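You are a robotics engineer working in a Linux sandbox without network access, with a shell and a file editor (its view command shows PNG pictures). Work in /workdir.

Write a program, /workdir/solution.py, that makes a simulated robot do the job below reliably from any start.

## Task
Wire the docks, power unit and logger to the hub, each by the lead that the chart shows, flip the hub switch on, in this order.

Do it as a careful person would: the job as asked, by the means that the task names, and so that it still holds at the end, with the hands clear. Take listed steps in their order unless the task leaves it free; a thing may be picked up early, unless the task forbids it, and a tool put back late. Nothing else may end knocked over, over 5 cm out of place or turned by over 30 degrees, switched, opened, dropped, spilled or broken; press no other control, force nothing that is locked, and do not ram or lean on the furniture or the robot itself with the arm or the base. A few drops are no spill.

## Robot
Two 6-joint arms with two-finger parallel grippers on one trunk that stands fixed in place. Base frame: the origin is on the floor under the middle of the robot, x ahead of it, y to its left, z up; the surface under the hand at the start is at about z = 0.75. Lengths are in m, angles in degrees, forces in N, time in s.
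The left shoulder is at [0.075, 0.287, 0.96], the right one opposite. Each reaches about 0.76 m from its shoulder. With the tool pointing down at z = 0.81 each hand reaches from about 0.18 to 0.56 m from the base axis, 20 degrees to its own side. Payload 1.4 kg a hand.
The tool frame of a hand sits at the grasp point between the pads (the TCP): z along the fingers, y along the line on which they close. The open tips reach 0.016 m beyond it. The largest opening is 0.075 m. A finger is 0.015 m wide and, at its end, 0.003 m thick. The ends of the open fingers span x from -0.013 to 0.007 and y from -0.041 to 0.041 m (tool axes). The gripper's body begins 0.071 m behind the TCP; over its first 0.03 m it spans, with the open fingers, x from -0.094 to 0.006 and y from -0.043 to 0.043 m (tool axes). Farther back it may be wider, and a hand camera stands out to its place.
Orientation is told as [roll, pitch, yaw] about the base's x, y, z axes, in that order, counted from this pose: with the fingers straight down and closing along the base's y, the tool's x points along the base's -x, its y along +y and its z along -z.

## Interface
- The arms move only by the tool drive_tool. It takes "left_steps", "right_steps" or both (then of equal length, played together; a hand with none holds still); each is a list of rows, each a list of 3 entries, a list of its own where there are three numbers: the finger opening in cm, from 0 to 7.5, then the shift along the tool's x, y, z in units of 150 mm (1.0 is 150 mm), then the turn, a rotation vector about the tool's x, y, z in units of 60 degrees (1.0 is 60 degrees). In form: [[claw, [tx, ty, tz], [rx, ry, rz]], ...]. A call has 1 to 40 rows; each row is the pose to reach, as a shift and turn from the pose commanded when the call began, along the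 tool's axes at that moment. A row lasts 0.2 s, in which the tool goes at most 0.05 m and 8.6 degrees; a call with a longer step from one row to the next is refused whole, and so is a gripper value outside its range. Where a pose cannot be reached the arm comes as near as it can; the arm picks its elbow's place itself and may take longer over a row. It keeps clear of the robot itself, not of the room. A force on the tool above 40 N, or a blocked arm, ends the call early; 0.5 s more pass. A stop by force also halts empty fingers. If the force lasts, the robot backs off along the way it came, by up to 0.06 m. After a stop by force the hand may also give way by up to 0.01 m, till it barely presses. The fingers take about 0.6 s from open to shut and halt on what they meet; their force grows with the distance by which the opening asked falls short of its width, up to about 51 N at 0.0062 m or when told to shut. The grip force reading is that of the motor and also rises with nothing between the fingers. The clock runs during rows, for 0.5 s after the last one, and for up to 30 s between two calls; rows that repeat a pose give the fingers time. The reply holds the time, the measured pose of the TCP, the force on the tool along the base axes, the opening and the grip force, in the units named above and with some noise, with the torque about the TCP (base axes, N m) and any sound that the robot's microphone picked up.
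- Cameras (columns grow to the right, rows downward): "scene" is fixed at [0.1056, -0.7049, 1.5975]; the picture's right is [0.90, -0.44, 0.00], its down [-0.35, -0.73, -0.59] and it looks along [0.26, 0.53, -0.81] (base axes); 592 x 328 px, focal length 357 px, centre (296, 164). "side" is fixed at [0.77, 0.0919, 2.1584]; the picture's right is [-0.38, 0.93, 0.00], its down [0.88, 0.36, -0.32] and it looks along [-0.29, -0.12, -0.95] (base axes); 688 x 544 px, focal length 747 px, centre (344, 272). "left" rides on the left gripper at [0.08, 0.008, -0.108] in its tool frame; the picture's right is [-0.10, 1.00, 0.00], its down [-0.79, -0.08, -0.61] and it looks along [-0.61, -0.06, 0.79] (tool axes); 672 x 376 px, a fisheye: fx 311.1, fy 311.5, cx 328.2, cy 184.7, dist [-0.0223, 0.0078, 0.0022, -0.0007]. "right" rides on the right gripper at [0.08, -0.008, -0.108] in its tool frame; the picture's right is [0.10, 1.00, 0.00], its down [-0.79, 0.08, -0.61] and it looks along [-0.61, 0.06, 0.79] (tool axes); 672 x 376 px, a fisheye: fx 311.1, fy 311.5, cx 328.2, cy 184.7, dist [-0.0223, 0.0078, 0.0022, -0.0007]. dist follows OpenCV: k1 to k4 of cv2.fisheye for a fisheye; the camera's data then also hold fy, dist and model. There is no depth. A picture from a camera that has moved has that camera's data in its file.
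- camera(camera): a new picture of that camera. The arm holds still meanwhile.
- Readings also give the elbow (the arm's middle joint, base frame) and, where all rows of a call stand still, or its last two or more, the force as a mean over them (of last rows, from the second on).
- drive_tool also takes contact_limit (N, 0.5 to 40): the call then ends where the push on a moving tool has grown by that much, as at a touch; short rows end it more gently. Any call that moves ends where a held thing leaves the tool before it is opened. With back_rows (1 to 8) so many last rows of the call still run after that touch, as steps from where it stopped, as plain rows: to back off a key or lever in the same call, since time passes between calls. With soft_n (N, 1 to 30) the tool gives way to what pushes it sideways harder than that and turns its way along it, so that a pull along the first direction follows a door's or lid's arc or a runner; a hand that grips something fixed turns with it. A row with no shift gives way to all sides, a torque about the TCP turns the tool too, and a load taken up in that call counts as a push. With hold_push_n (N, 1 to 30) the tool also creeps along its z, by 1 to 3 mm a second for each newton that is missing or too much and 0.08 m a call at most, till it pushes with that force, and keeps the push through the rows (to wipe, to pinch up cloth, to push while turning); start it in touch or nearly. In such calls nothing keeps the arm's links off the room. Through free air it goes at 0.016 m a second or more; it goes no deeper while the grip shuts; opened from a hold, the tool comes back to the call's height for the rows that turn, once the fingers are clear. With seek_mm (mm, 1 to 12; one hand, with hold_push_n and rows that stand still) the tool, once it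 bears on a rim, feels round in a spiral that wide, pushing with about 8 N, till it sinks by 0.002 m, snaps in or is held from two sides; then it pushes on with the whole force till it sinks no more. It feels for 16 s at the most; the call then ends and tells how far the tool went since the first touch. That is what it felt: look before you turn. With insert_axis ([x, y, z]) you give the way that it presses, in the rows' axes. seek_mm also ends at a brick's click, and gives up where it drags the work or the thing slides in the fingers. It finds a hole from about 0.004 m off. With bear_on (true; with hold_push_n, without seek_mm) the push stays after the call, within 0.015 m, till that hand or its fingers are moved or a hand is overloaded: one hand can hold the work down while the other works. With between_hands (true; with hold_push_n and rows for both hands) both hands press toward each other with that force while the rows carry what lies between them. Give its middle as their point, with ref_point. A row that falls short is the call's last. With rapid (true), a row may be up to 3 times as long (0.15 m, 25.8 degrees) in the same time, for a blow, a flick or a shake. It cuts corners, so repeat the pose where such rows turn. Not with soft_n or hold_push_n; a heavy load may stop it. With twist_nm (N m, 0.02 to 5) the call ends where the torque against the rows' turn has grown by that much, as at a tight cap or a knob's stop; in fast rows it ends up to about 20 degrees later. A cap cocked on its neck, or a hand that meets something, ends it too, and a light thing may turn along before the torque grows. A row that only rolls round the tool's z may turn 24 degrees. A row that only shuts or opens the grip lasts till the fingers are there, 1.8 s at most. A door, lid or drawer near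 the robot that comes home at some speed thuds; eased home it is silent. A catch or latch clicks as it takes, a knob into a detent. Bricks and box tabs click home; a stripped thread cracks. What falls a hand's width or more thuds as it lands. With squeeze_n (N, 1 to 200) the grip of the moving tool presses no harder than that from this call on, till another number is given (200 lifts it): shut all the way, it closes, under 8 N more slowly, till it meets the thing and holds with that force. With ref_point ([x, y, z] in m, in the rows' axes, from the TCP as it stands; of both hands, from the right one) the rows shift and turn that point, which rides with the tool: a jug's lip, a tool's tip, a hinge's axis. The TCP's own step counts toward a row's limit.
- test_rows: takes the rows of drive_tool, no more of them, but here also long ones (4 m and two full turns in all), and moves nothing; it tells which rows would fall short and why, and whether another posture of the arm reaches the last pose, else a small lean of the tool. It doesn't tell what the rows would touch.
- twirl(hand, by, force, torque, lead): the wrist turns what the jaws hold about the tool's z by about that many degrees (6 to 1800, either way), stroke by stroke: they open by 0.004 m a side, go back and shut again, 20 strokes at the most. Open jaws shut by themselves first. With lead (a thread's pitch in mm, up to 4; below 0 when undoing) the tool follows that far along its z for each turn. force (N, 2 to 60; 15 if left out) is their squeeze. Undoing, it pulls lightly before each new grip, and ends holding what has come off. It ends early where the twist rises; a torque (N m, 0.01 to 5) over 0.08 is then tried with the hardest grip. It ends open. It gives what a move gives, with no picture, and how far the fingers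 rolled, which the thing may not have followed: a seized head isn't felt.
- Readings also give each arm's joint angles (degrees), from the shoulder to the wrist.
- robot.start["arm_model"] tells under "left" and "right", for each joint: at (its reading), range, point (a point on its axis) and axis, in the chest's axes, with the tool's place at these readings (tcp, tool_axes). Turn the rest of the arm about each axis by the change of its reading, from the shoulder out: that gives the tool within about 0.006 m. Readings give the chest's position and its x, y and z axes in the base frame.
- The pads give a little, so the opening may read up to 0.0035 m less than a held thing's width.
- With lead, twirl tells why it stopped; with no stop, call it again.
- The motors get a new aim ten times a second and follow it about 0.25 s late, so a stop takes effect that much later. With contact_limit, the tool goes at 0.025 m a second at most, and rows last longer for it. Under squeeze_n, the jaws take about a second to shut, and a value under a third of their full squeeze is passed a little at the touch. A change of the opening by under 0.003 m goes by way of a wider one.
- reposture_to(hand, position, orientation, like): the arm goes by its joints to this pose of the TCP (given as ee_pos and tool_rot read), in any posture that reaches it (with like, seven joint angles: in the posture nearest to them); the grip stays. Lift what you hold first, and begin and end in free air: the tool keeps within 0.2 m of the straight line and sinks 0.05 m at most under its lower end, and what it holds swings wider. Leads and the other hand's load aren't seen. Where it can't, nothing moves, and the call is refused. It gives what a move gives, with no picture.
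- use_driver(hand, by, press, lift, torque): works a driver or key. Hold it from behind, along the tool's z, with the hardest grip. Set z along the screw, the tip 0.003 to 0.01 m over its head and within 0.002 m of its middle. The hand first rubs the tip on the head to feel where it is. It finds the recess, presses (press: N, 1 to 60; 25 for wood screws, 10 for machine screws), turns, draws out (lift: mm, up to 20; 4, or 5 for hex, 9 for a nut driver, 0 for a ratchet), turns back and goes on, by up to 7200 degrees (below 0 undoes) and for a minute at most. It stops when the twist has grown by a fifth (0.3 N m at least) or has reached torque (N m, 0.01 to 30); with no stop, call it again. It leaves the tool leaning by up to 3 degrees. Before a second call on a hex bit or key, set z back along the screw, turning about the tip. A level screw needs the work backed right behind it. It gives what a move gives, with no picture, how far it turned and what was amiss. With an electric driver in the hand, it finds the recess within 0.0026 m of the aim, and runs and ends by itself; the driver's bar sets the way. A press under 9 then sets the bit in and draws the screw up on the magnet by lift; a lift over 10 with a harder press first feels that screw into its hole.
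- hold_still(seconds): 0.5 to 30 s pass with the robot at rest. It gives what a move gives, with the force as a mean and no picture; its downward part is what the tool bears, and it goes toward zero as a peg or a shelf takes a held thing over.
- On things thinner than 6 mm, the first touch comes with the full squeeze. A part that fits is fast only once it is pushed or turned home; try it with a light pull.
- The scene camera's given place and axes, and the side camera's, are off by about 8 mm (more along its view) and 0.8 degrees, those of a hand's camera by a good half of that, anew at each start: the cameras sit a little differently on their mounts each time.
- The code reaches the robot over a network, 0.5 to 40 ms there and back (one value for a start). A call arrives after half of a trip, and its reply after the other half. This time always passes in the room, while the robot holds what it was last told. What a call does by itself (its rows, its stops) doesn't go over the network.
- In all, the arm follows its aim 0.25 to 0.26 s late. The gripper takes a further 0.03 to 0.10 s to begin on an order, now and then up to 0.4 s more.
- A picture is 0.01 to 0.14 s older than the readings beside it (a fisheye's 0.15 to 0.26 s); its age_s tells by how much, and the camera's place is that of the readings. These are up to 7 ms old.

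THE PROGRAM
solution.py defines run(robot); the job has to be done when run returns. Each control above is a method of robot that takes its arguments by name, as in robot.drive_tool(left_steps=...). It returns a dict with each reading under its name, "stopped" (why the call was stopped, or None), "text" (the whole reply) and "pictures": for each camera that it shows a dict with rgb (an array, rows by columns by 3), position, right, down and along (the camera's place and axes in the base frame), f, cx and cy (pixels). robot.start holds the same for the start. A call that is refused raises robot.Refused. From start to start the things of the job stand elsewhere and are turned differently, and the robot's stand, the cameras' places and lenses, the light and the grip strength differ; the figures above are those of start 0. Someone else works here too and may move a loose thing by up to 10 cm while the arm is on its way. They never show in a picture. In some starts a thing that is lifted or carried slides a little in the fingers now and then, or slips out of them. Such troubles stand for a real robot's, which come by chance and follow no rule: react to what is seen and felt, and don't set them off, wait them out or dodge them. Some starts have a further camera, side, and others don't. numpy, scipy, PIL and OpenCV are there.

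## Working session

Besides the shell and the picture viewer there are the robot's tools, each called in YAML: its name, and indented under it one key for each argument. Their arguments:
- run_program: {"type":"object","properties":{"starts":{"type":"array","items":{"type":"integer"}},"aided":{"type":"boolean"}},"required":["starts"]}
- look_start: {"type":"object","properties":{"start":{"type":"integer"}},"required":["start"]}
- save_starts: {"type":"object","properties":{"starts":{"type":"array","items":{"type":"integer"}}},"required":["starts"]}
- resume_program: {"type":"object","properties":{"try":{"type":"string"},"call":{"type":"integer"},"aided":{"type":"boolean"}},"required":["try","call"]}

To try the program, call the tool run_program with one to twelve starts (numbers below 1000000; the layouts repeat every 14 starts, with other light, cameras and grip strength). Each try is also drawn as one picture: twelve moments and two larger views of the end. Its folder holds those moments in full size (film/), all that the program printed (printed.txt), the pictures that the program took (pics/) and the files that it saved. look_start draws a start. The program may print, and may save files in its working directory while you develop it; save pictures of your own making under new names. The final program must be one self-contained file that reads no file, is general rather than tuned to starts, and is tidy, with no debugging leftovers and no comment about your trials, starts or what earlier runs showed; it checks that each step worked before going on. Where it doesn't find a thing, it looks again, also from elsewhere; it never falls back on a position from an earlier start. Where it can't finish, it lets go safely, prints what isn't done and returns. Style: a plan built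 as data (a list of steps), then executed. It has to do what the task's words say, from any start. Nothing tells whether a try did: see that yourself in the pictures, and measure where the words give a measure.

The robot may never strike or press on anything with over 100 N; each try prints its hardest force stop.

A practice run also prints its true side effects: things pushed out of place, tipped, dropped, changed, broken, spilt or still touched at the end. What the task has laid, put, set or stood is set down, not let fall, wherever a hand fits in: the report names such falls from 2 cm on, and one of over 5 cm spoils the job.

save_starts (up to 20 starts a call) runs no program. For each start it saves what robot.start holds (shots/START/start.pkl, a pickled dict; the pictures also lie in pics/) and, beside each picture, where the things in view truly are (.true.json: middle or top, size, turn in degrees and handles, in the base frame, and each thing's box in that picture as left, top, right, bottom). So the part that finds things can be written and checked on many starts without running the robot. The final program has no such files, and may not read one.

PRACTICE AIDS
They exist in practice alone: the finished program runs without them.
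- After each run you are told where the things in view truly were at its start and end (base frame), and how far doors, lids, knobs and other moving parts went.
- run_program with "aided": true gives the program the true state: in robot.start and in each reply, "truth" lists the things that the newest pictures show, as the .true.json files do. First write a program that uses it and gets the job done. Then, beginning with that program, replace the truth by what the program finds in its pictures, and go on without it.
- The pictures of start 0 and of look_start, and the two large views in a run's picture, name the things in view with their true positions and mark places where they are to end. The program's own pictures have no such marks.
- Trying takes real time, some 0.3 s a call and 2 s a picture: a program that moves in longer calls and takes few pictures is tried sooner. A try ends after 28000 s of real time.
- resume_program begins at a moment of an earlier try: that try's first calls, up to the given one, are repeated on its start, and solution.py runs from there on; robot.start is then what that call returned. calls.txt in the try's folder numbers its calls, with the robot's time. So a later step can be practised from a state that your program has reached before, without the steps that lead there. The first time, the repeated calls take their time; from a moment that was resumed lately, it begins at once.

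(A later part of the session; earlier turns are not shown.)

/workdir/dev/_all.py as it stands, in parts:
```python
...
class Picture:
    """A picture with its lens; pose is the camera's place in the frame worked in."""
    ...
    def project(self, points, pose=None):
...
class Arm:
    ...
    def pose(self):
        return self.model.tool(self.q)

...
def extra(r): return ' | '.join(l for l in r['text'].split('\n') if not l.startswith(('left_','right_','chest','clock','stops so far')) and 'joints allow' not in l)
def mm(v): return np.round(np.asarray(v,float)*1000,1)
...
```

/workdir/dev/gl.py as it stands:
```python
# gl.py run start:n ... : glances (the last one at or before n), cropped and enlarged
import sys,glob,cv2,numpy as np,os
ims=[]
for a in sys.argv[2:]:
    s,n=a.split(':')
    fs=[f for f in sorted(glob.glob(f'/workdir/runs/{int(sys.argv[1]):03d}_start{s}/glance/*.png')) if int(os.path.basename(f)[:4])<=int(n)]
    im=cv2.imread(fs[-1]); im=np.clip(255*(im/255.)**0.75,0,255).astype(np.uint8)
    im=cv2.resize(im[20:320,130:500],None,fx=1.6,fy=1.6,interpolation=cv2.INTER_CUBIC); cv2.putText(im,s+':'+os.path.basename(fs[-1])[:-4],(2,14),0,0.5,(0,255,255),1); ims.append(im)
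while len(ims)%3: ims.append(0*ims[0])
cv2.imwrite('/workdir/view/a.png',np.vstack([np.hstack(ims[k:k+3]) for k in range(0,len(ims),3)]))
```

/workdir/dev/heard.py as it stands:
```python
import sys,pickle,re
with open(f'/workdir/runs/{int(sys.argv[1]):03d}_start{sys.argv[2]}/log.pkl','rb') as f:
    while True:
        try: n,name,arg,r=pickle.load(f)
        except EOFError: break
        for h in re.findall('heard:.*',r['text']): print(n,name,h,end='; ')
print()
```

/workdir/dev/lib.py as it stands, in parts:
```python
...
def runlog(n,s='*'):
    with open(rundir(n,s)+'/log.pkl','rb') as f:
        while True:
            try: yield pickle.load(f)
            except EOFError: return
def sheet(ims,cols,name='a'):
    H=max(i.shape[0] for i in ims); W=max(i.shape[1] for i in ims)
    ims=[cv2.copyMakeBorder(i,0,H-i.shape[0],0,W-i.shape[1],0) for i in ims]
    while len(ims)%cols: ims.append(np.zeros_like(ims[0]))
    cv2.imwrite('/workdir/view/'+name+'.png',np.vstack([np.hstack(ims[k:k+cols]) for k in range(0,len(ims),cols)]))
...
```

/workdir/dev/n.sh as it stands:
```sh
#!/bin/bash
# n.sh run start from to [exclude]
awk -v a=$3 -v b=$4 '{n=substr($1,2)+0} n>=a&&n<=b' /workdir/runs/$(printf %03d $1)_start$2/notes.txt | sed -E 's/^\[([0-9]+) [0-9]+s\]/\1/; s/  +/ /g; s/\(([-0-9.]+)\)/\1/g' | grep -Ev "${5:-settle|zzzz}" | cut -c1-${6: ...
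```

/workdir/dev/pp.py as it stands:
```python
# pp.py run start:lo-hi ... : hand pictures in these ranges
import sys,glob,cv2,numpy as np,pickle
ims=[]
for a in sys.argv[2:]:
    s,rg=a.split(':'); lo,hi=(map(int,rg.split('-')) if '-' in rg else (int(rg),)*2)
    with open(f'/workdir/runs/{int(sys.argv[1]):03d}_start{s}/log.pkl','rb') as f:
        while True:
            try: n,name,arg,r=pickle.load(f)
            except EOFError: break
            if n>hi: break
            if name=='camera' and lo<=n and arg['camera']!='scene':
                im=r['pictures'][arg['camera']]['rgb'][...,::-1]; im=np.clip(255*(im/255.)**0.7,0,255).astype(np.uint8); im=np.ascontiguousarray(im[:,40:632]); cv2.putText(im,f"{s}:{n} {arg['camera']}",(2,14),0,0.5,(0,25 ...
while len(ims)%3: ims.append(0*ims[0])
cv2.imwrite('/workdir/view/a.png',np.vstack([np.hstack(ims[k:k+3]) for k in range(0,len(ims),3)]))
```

View /workdir/view/a.png

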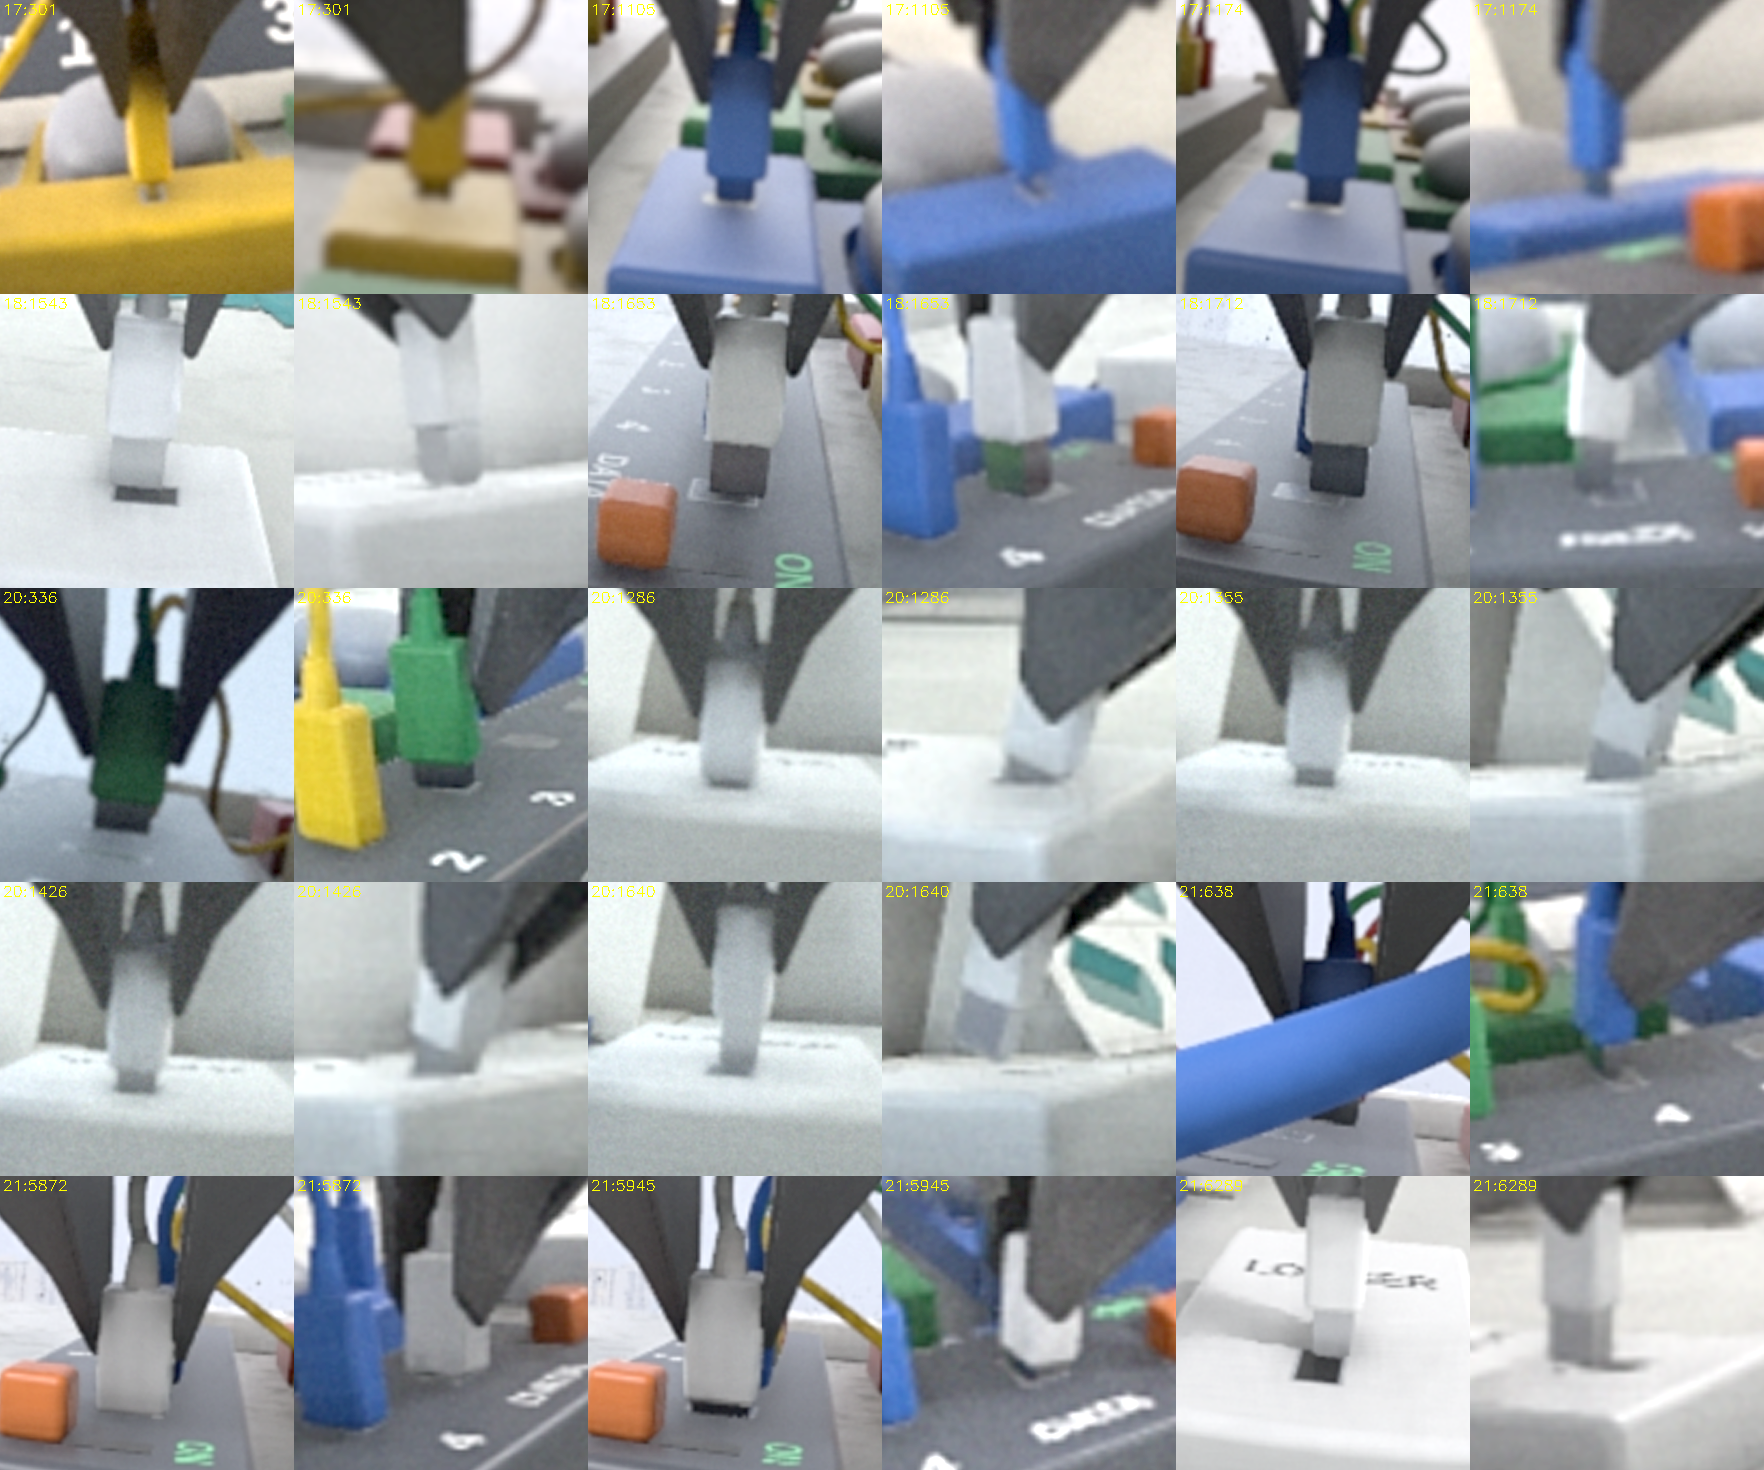

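```bash
cd /workdir/dev; python3 heard.py 31 21; cat > lg.py <<'E'
from lib import *
lo,hi=int(sys.argv[3]),int(sys.argv[4])
for n,name,a,r in runlog(int(sys.argv[1]),sys.argv[2]):
    if n>hi: break
    if n>=lo and name=='drive_tool':
        h=list(a)[0].split('_')[0]; st=list(a.values())[0]
        print(n,h,len(st),'open',round(st[-1][0],1),'shift',mm(np.array(st[-1][1])*.15),'turn',np.round(np.array(st[-1][2])*60,1),'pos',r[h+'_ee_pos'],'F',r[h+'_force'],'gap',r[h+'_finger_gap'],r[h+'_grasp_force'],extra(r)[:60])
E
python3 lg.py 31 19 1420 1441; for s in 16 17 18 20 21; do grep -h "slid \|knob" ../runs/031_start$s/notes.txt | cut -c1-150; done
```

```text
136 drive_tool heard: snap; 236 drive_tool heard: snap; 297 drive_tool heard: snap; 409 drive_tool heard: snap; 477 drive_tool heard: snap; 562 drive_tool heard: snap; 662 drive_tool heard: snap; 813 drive_tool heard: snap; 871 drive_tool heard: thud, thud; 5886 drive_tool heard: pop; 5981 drive_tool heard: snap; 6381 drive_tool heard: snap; 
1420 right 9 open 2.4 shift [ 49.8  -1.6 130. ] turn [ 12.8 -29.8  18.9] pos [0.4227, -0.2548, 0.8472] F [0.0, -0.2, 1.4] gap 0.0236 0.0 
1422 right 10 open 2.4 shift [ 1.8  1.2 39.9] turn [ 0. -0. -0.] pos [0.4526, -0.2542, 0.8206] F [-0.1, 0.0, 0.0] gap 0.0236 0.0 
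1424 right 8 open 2.4 shift [1.1 0.6 0.3] turn [-0.  -0.1  0. ] pos [0.4509, -0.2547, 0.8188] F [-0.2, -1.0, -0.2] gap 0.0236 0.0 
1426 right 8 open 2.4 shift [-0.6  0.9  0.4] turn [-0.1 -0.3  0.1] pos [0.4514, -0.2534, 0.8188] F [-0.4, -0.8, 0.1] gap 0.0236 0.0 
1428 right 8 open 2.4 shift [ 1.1  0.6 19.9] turn [ 0. -0. -0.] pos [0.4652, -0.253, 0.8046] F [-1.1, -0.5, 0.6] gap 0.0236 0.1 
1430 right 7 open 2.4 shift [-1.6 -0.2  0.4] turn [-0.  -0.2  0.1] pos [0.466, -0.2542, 0.8046] F [-2.0, 0.9, 0.3] gap 0.0236 0.1 
1431 right 2 open 0 shift [0. 0. 0.] turn [0. 0. 0.] pos [0.4662, -0.2537, 0.8046] F [-0.9, 0.4, -0.3] gap 0.0108 58.3 
1433 right 8 open 0 shift [-47.9   1.4  15.6] turn [ 0.1 -7.2  1.2] pos [0.4799, -0.2533, 0.8048] F [-0.4, 0.5, -0.5] gap 0.0108 57.6 stopped in row 8 (right hand): the force on the tool passed 
1434 left 2 open 3.7 shift [0. 0. 0.] turn [0. 0. 0.] pos [0.289, 0.3311, 1.006] F [0.0, -0.2, -0.2] gap 0.037 0.1 
1435 right 2 open 2.4 shift [0. 0. 0.] turn [0. 0. 0.] pos [0.4793, -0.2531, 0.8042] F [0.1, 0.5, 0.9] gap 0.0238 0.2 
1437 right 3 open 2.4 shift [ -1.6  -1.4 -49.9] turn [-0.1  0.4  0. ] pos [0.4463, -0.253, 0.8392] F [2.4, 0.5, -1.4] gap 0.0238 0.1 
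1439 right 5 open 2.4 shift [ -4.6  -2.9 -99.8] turn [-0.1  0.1  0.1] pos [0.3691, -0.2505, 0.9047] F [3.5, 1.4, 0.6] gap 0.0238 0.0 heard: pop
1441 right 7 open 2.4 shift [-31.2  11.2  90.2] turn [ 4.9 24.4  6.9] pos [0.4579, -0.2436, 0.8715] F [-1.4, 0.5, -1.1] gap 0.0238 0.1 
[2042 3201s] knob [ -14. -114.   41.] 0.73 (126, 0.77)
[2057 3210s] slid 10.9 [15.4 -1.8  0.4]mm [-0.5 -0.  -0. ]deg [-10.3, -2.8, 4.0]
[2068 3218s] knob [   1. -115.   41.] 0.79 (136, 0.81)
[1632 2593s] knob [ -13. -115.   41.] 0.78 (129, 0.78)
[1647 2606s] slid 10.9 [15.8 -2.6  0.9]mm [-0.5 -0.2 -0.6]deg [-6.9, -1.7, 1.1]
[1658 2615s] knob [   0. -116.   41.] 0.74 (108, 0.71)
[1749 2801s] knob [ -14. -116.   41.] 0.8 (116, 0.68)
[1762 2808s] slid 10.9 [14.3 -1.  -0.7]mm [-0.2  0.1 -0.3]deg [-8.8, -0.6, 2.1]
[1773 2814s] knob [   0. -115.   41.] 0.64 (106, 0.69)
[1908 3155s] knob [ -14. -114.   41.] 0.76 (96, 0.65)
[1923 3163s] slid 10.8 [14.2 -2.7  1.2]mm [-0.5  0.  -0.3]deg [-8.1, -0.5, 1.3]
[1934 3168s] knob [   0. -115.   41.] 0.79 (115, 0.74)
[6397 11544s] knob [ -14. -115.   41.] 0.84 (136, 0.8)
[6412 11562s] slid 10.8 [16.1 -2.   1.3]mm [-0.1 -0.3 -0.7]deg [-9.6, 0.5, 3.4]
[6423 11572s] knob [   0. -115.   41.] 0.8 (122, 0.76)
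```

```bash
cd /workdir/dev; python3 pp.py 31 19:1445-1500; ./n.sh 31 19 1470 1620 'settle|way out|travel' 150 | head -40
```

```text
1470 knob [ -1. -115. 41.] 0.31 (116, 0.74)
1470 TROUBLE the switch was not seen
1472 FAILED the switch did not go to ON
1475 ===== 8 finish
1484 seated? DATA [0.63] -1.0
1489 seated? logger [0.31] -0.88
1494 seated? logger [0.31 0.51] -0.97
1497 seated? power unit [0.71] -0.65
1502 seated? POWER [0.78] -0.17
1507 seated? blue dock [0.45] -0.93
1514 seated? blue dock [0.45 0.27] -1.0
1519 seated? 4 [0.42] -0.27
1526 seated? 4 [0.42 0.46] -0.82
1533 seated? red dock [0.33] -0.78
1536 seated? red dock [0.33 0.18] -0.73
1541 seated? 1 [0.61] -0.59
1546 seated? green dock [0.71] -0.61
1551 seated? 3 [0.47] -0.21
1554 seated? 3 [0.47 0.47] -0.59
1559 seated? yellow dock [0.46] -0.83
1564 seated? yellow dock [0.46 0.45] -0.73
1569 seated? 2 [0.63] -0.11
1569 unplug red dock right 2.5
1586 gap in socket 7.0
1596 unplug blue dock right 2.9
1607 gap in socket 0.0
1615 ----- blue USB-C blue dock False
1618 search blue [-204.6 -114. 0. ] (44, 0.85) [(19, [-41.0, -115.0, 16.0]), (17, [-86.0, -119.0, 104.0]), (10, [-64.0, -102.0, 4.0]), (10, [44.0, -11
```

View /workdir/view/a.png

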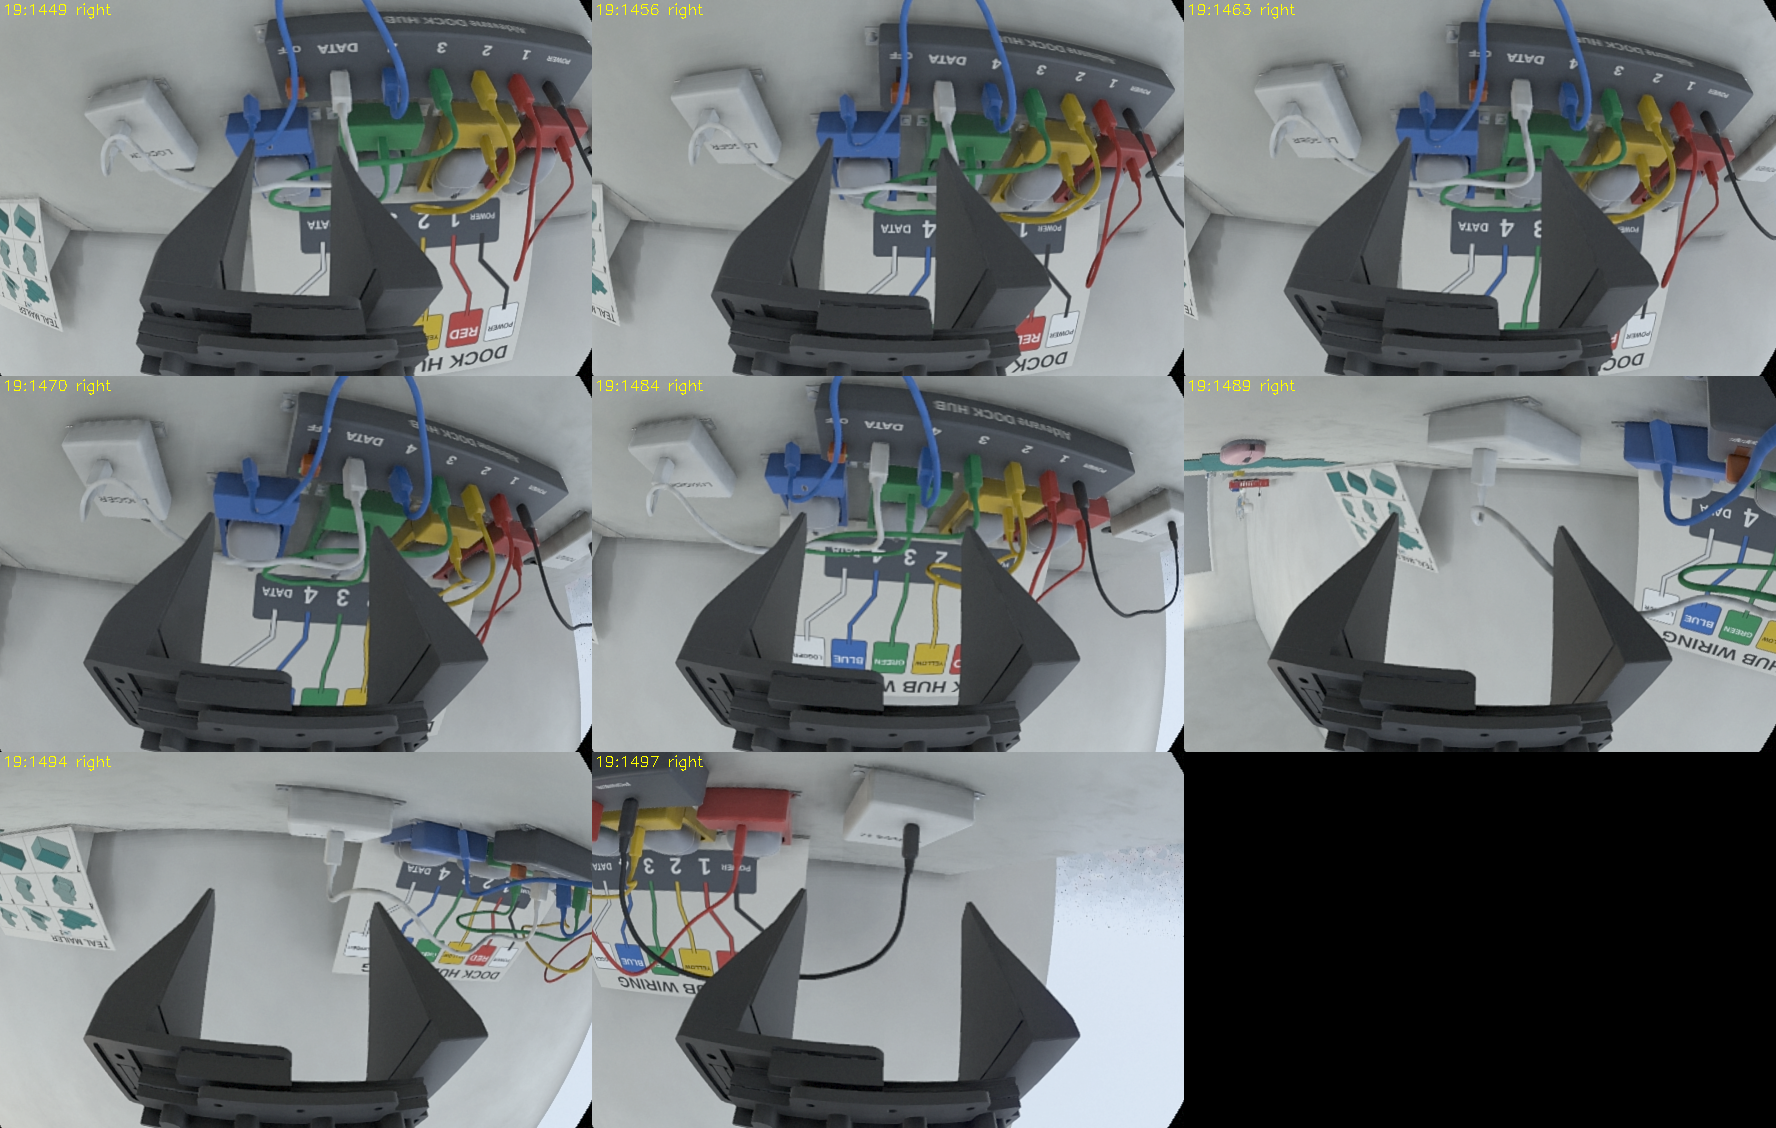

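```bash
cd /workdir/dev; ./n.sh 31 19 1660 1676 'settle' 150 | head -20;  ./n.sh 31 19 1790 1845 'settle' 150 | head -24; ./n.sh 31 19 2700 2745 'settle' 150 | head -24; python3 gl.py 31 19:1677 19:1803 19:1830 19:2710 19:2745 19:3578
```

```text
1661 right travel [ 37.6 -157.2 88.5] 9 1.2 [0. 0.] 0.0
1664 inspect USB-C [ 36.5 -151. 4.1] yaw -168.7 dip 0.1 roll -0.2 [18] [[0.7, 0.0]] (85, 0.77)
1664 right way out 0 0 [66.1 66.1]
1664 right travel [ 35.4 -148.1 86.3] 0 0.1 [0. 0.] 0.0
1667 inspect USB-C [ 36.9 -159.2 11.8] yaw 121.6 dip -25.4 roll 48.0 [48] [[0.8, 0.43]] (87, 0.78)
1667 right way out 0 0 [63. 63.]
1667 right travel [ 67.7 -162.7 88.7] 14 0.9 [0. 0.] 0.1
1670 inspect USB-C [ 31.7 -156.2 33.3] yaw 129.6 dip 19.8 roll -63.6 [123] [[0.38, 0.45], [0.56, 0.6]] (6, 0.4)
1670 right way out 0 0 [85. 85.]
1670 right travel [-141. 178.5 171.4] 73 1.9 [0. 0.] 0.2
1672 robot: heard: pop
1673 search blue [-160. 200. 0.] (25, 0.74) [(15, [-58.0, -112.0, 4.0]), (13, [-46.0, -151.0, 4.0]), (12, [-78.0, -129.0, 4.0]), (12, [-22.0, -153.0, 
1673 right way out 0 0 [110. 110.]
1673 right travel [ -6.1 195.7 176.9] 3 0.7 [0. 0.1] 0.1
1676 search blue [ 30. 250. 0.] (14, 0.93) []
1676 TROUBLE the blue lead's USB-C plug was not found
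1790 ----- green USB-C green dock True
1790 unplug 3 right 2.0
1790 right way out 0 0 [72.1 72.1]
1790 right travel [ 0. -66.5 90.5] 49 6.7 [0.5 3. ] 3.0
1802 robot: heard: pop
1805 gap in socket 16.0
1809 lay out [-97.3 191.8 0. ] [-140. 177.9 0. ] -2.2 [ 0.9 -0.44 -0.07]
1809 right travel [-103.8 156. 302.1] 48 7.9 [5.2 0.3] 5.2
1811 robot: heard: pop
1813 plan right 0 3.8 start 0.4 seat 3.4 twist 0 29 0 0
1813 right travel [ -0. -23.3 99.4] 51 3.5 [0.3 1.1] 1.1
1817 watch -4.0 twist -25 [ 0.97 0.04 -0.26] 0.2
1817 left way out 0 0 [110. 110.]
1817 left travel [-120.4 -10.4 109. ] 107 2.4 [0. 0.2] 0.2
1822 measure right 15.4 [-4. -0.5 -6.6] [ -1.5 -77.5 1.5] slant 33.0 [-65, -78, -80, -48, -100] [[-0.37, 0.48], [-0.39, 0.48]] [(48, 0.75), (102, 0.67
1822 watch -3.5 twist -25 [ 0.7 -0.7 -0.12] 0.1
1822 left way out 0 1 [ 98.8 110. ]
1824 left travel [-57.6 49.1 84.9] 50 3.3 [2.1 0.1] 2.1
1829 measure right 15.2 [-9.6 -0.1 -2.5] [-172.4 -0.5 43.9] slant 164.0 [-109, -124, -51, -131, -21] [[-0.46, 0.55], [0.81, 0.17]] [(49, 0.77), (45, 0
1829 aim [0.0004, 0.0008] None None refit [-0.2 -1. 2.2] off [ 4.6 -16.3 56.7]
1829 TROUBLE the green plug has turned in the fingers
1832 plan right 1 12.5 start 0.2 seat 4.5 twist -25 16 21 1 ('right', (0, 0, -13.0), (58, 0, -29.0), 1.8, 1.9, 2.2)
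1832 left way out 0 6 [ 15.6 110. ]
1834 left travel [-203.9 470.1 254.9] 53 1.8 [0. 0.] 0.0
2701 press [ 1.6 -0.1 -3.2] False [-3.9, 0.2, 7.3]
2703 wiggle [ 2.5 0.6 -3.2] False [2.5, -0.1, 6.6]
2709 robot: stopped in row 8 (right hand): the force on the tool passed its limit at 41 N (the readings are from after the stop); the commanded pose i
2709 TROUBLE stopped in row 8 (right hand): the force on the tool passed its limit at 41 N (the readings are from after the stop); the commanded pose 
2712 plan right 0 2.0 start 0.3 seat 1.7 twist 61 58 0 0
2712 right travel [ 74. -58.9 97.2] 12 6.4 [5.8 0.2] 5.8
2716 watch -3.8 twist 53 [ 0.72 -0.62 -0.32] 0.2
2716 left way out 1 8 [ 14.8 110. ]
2718 left travel [-36.2 15.8 103.4] 8 1.0 [0. 0.2] 0.2
2723 measure right 12.0 [-0.3 0.2 0.8] [ 0.9 1.4 -0.4] slant 52.0 [100, 88, 83, 83, 54] [[0.15, 0.72], [0.49, 0.49]] [(35, 0.67), (69, 0.68)]
2723 aim [0.0002, 0.0008] (array([0., 0.]), 0.4287985) None refit [-0.2 0.5 -0.2] off [-23.8 2.1 7.8]
2733 press [-0.3 -1.2 -4.1] False [12.5, -2.6, 9.4]
2735 robot: heard: snap
2735 home 10 [-1.3 -1.5 -9.3] True [-4.4, 0.8, 9.1]
2740 right way out 0 3 [46.3 75.3]
2742 robot: heard: pop
2744 left way out 0 6 [ 38.3 110. ]
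```

View /workdir/view/a.png

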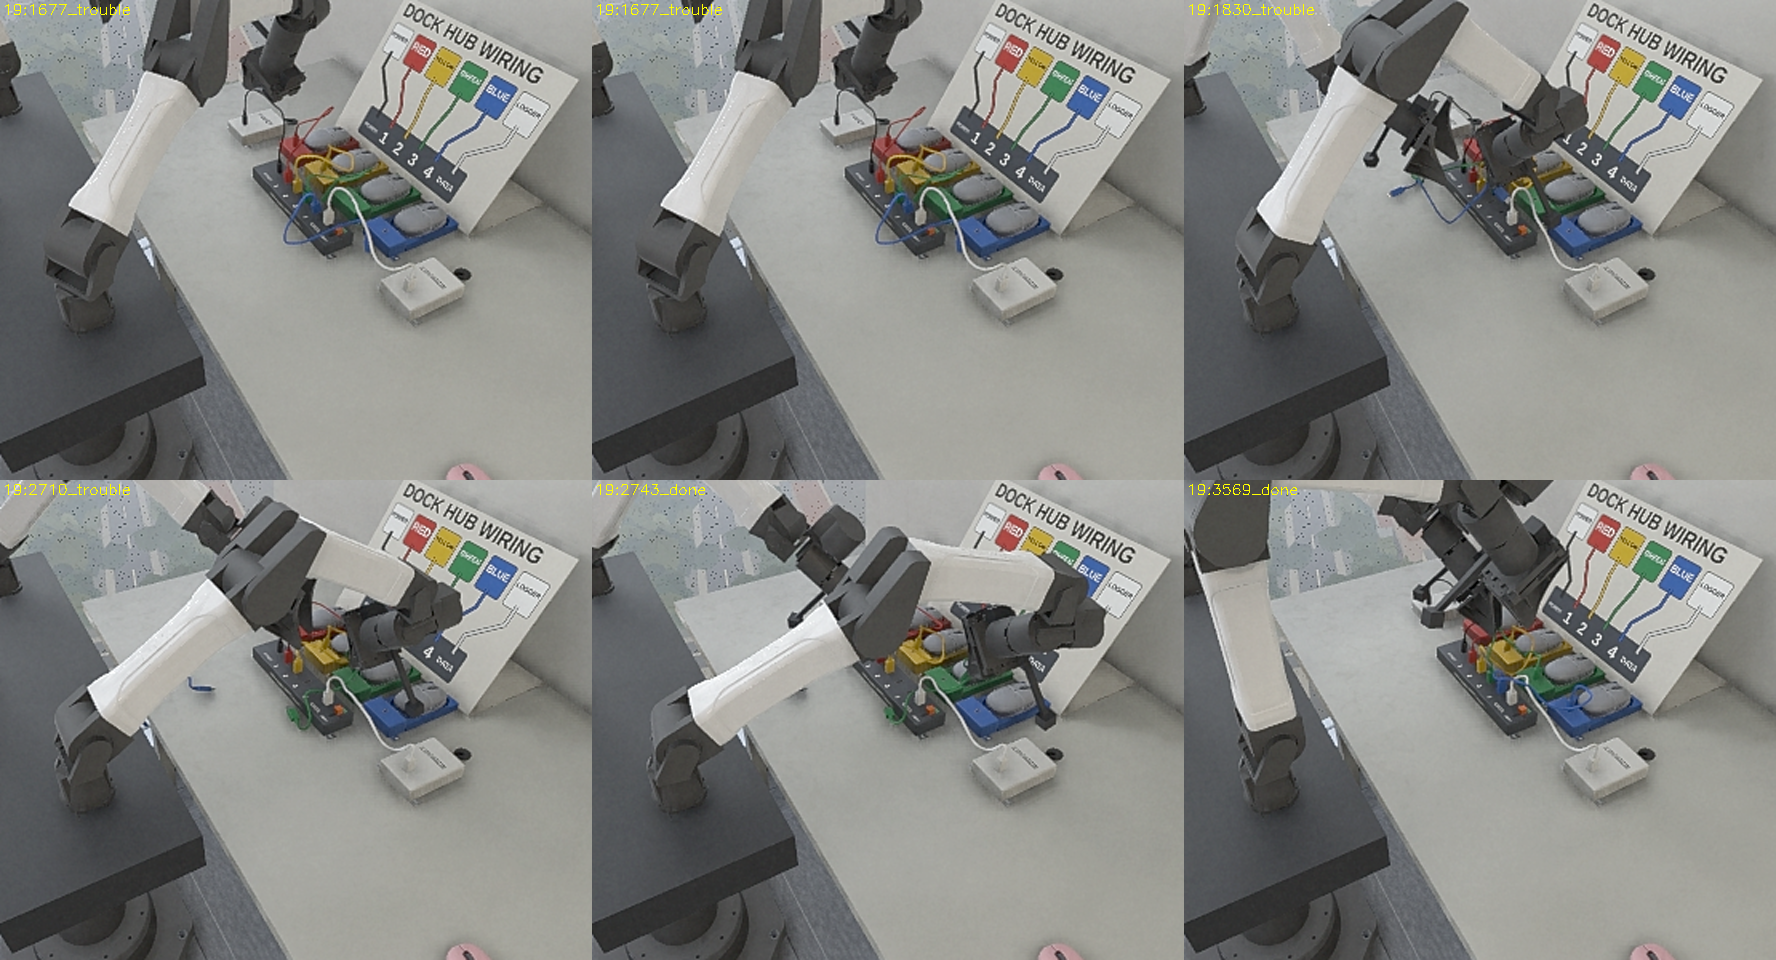

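```bash
cd /workdir/dev; cat > tr.py <<'E'
from lib import *
ims=[]
for s,ns in (('17',(69,72,151,154,157)),):
  for n,name,a,r in runlog(31,s):
    if n>max(ns): break
    if n in ns:
        pic=Picture(r['pictures'][a['camera']]); im=np.clip(255*(pic.rgb[...,::-1]/255.)**0.6,0,255).astype(np.uint8).copy()
        print(n,pic.pose.p.round(3))
        for x,z,col in ((0.147,0.845,(0,255,0)),(0.147,0.795,(0,160,0)),(0.17,0.845,(0,0,255)),(0.19,0.845,(255,0,0))):
            P=np.array([[x,y,z] for y in np.linspace(-.41,.41,80)]); q=pic.project(P)
            for p in q: cv2.circle(im,tuple(np.rint(p).astype(int).tolist()),1,col,-1)
        ims.append(im[:,40:632])
sheet(ims,3)
E
python3 tr.py
```

```text
69 [ 0.251 -0.064  0.956]
72 [ 0.112 -0.062  0.93 ]
151 [ 0.11  -0.05   0.914]
154 [ 0.23  -0.045  1.073]
157 [0.116 0.008 0.911]
```

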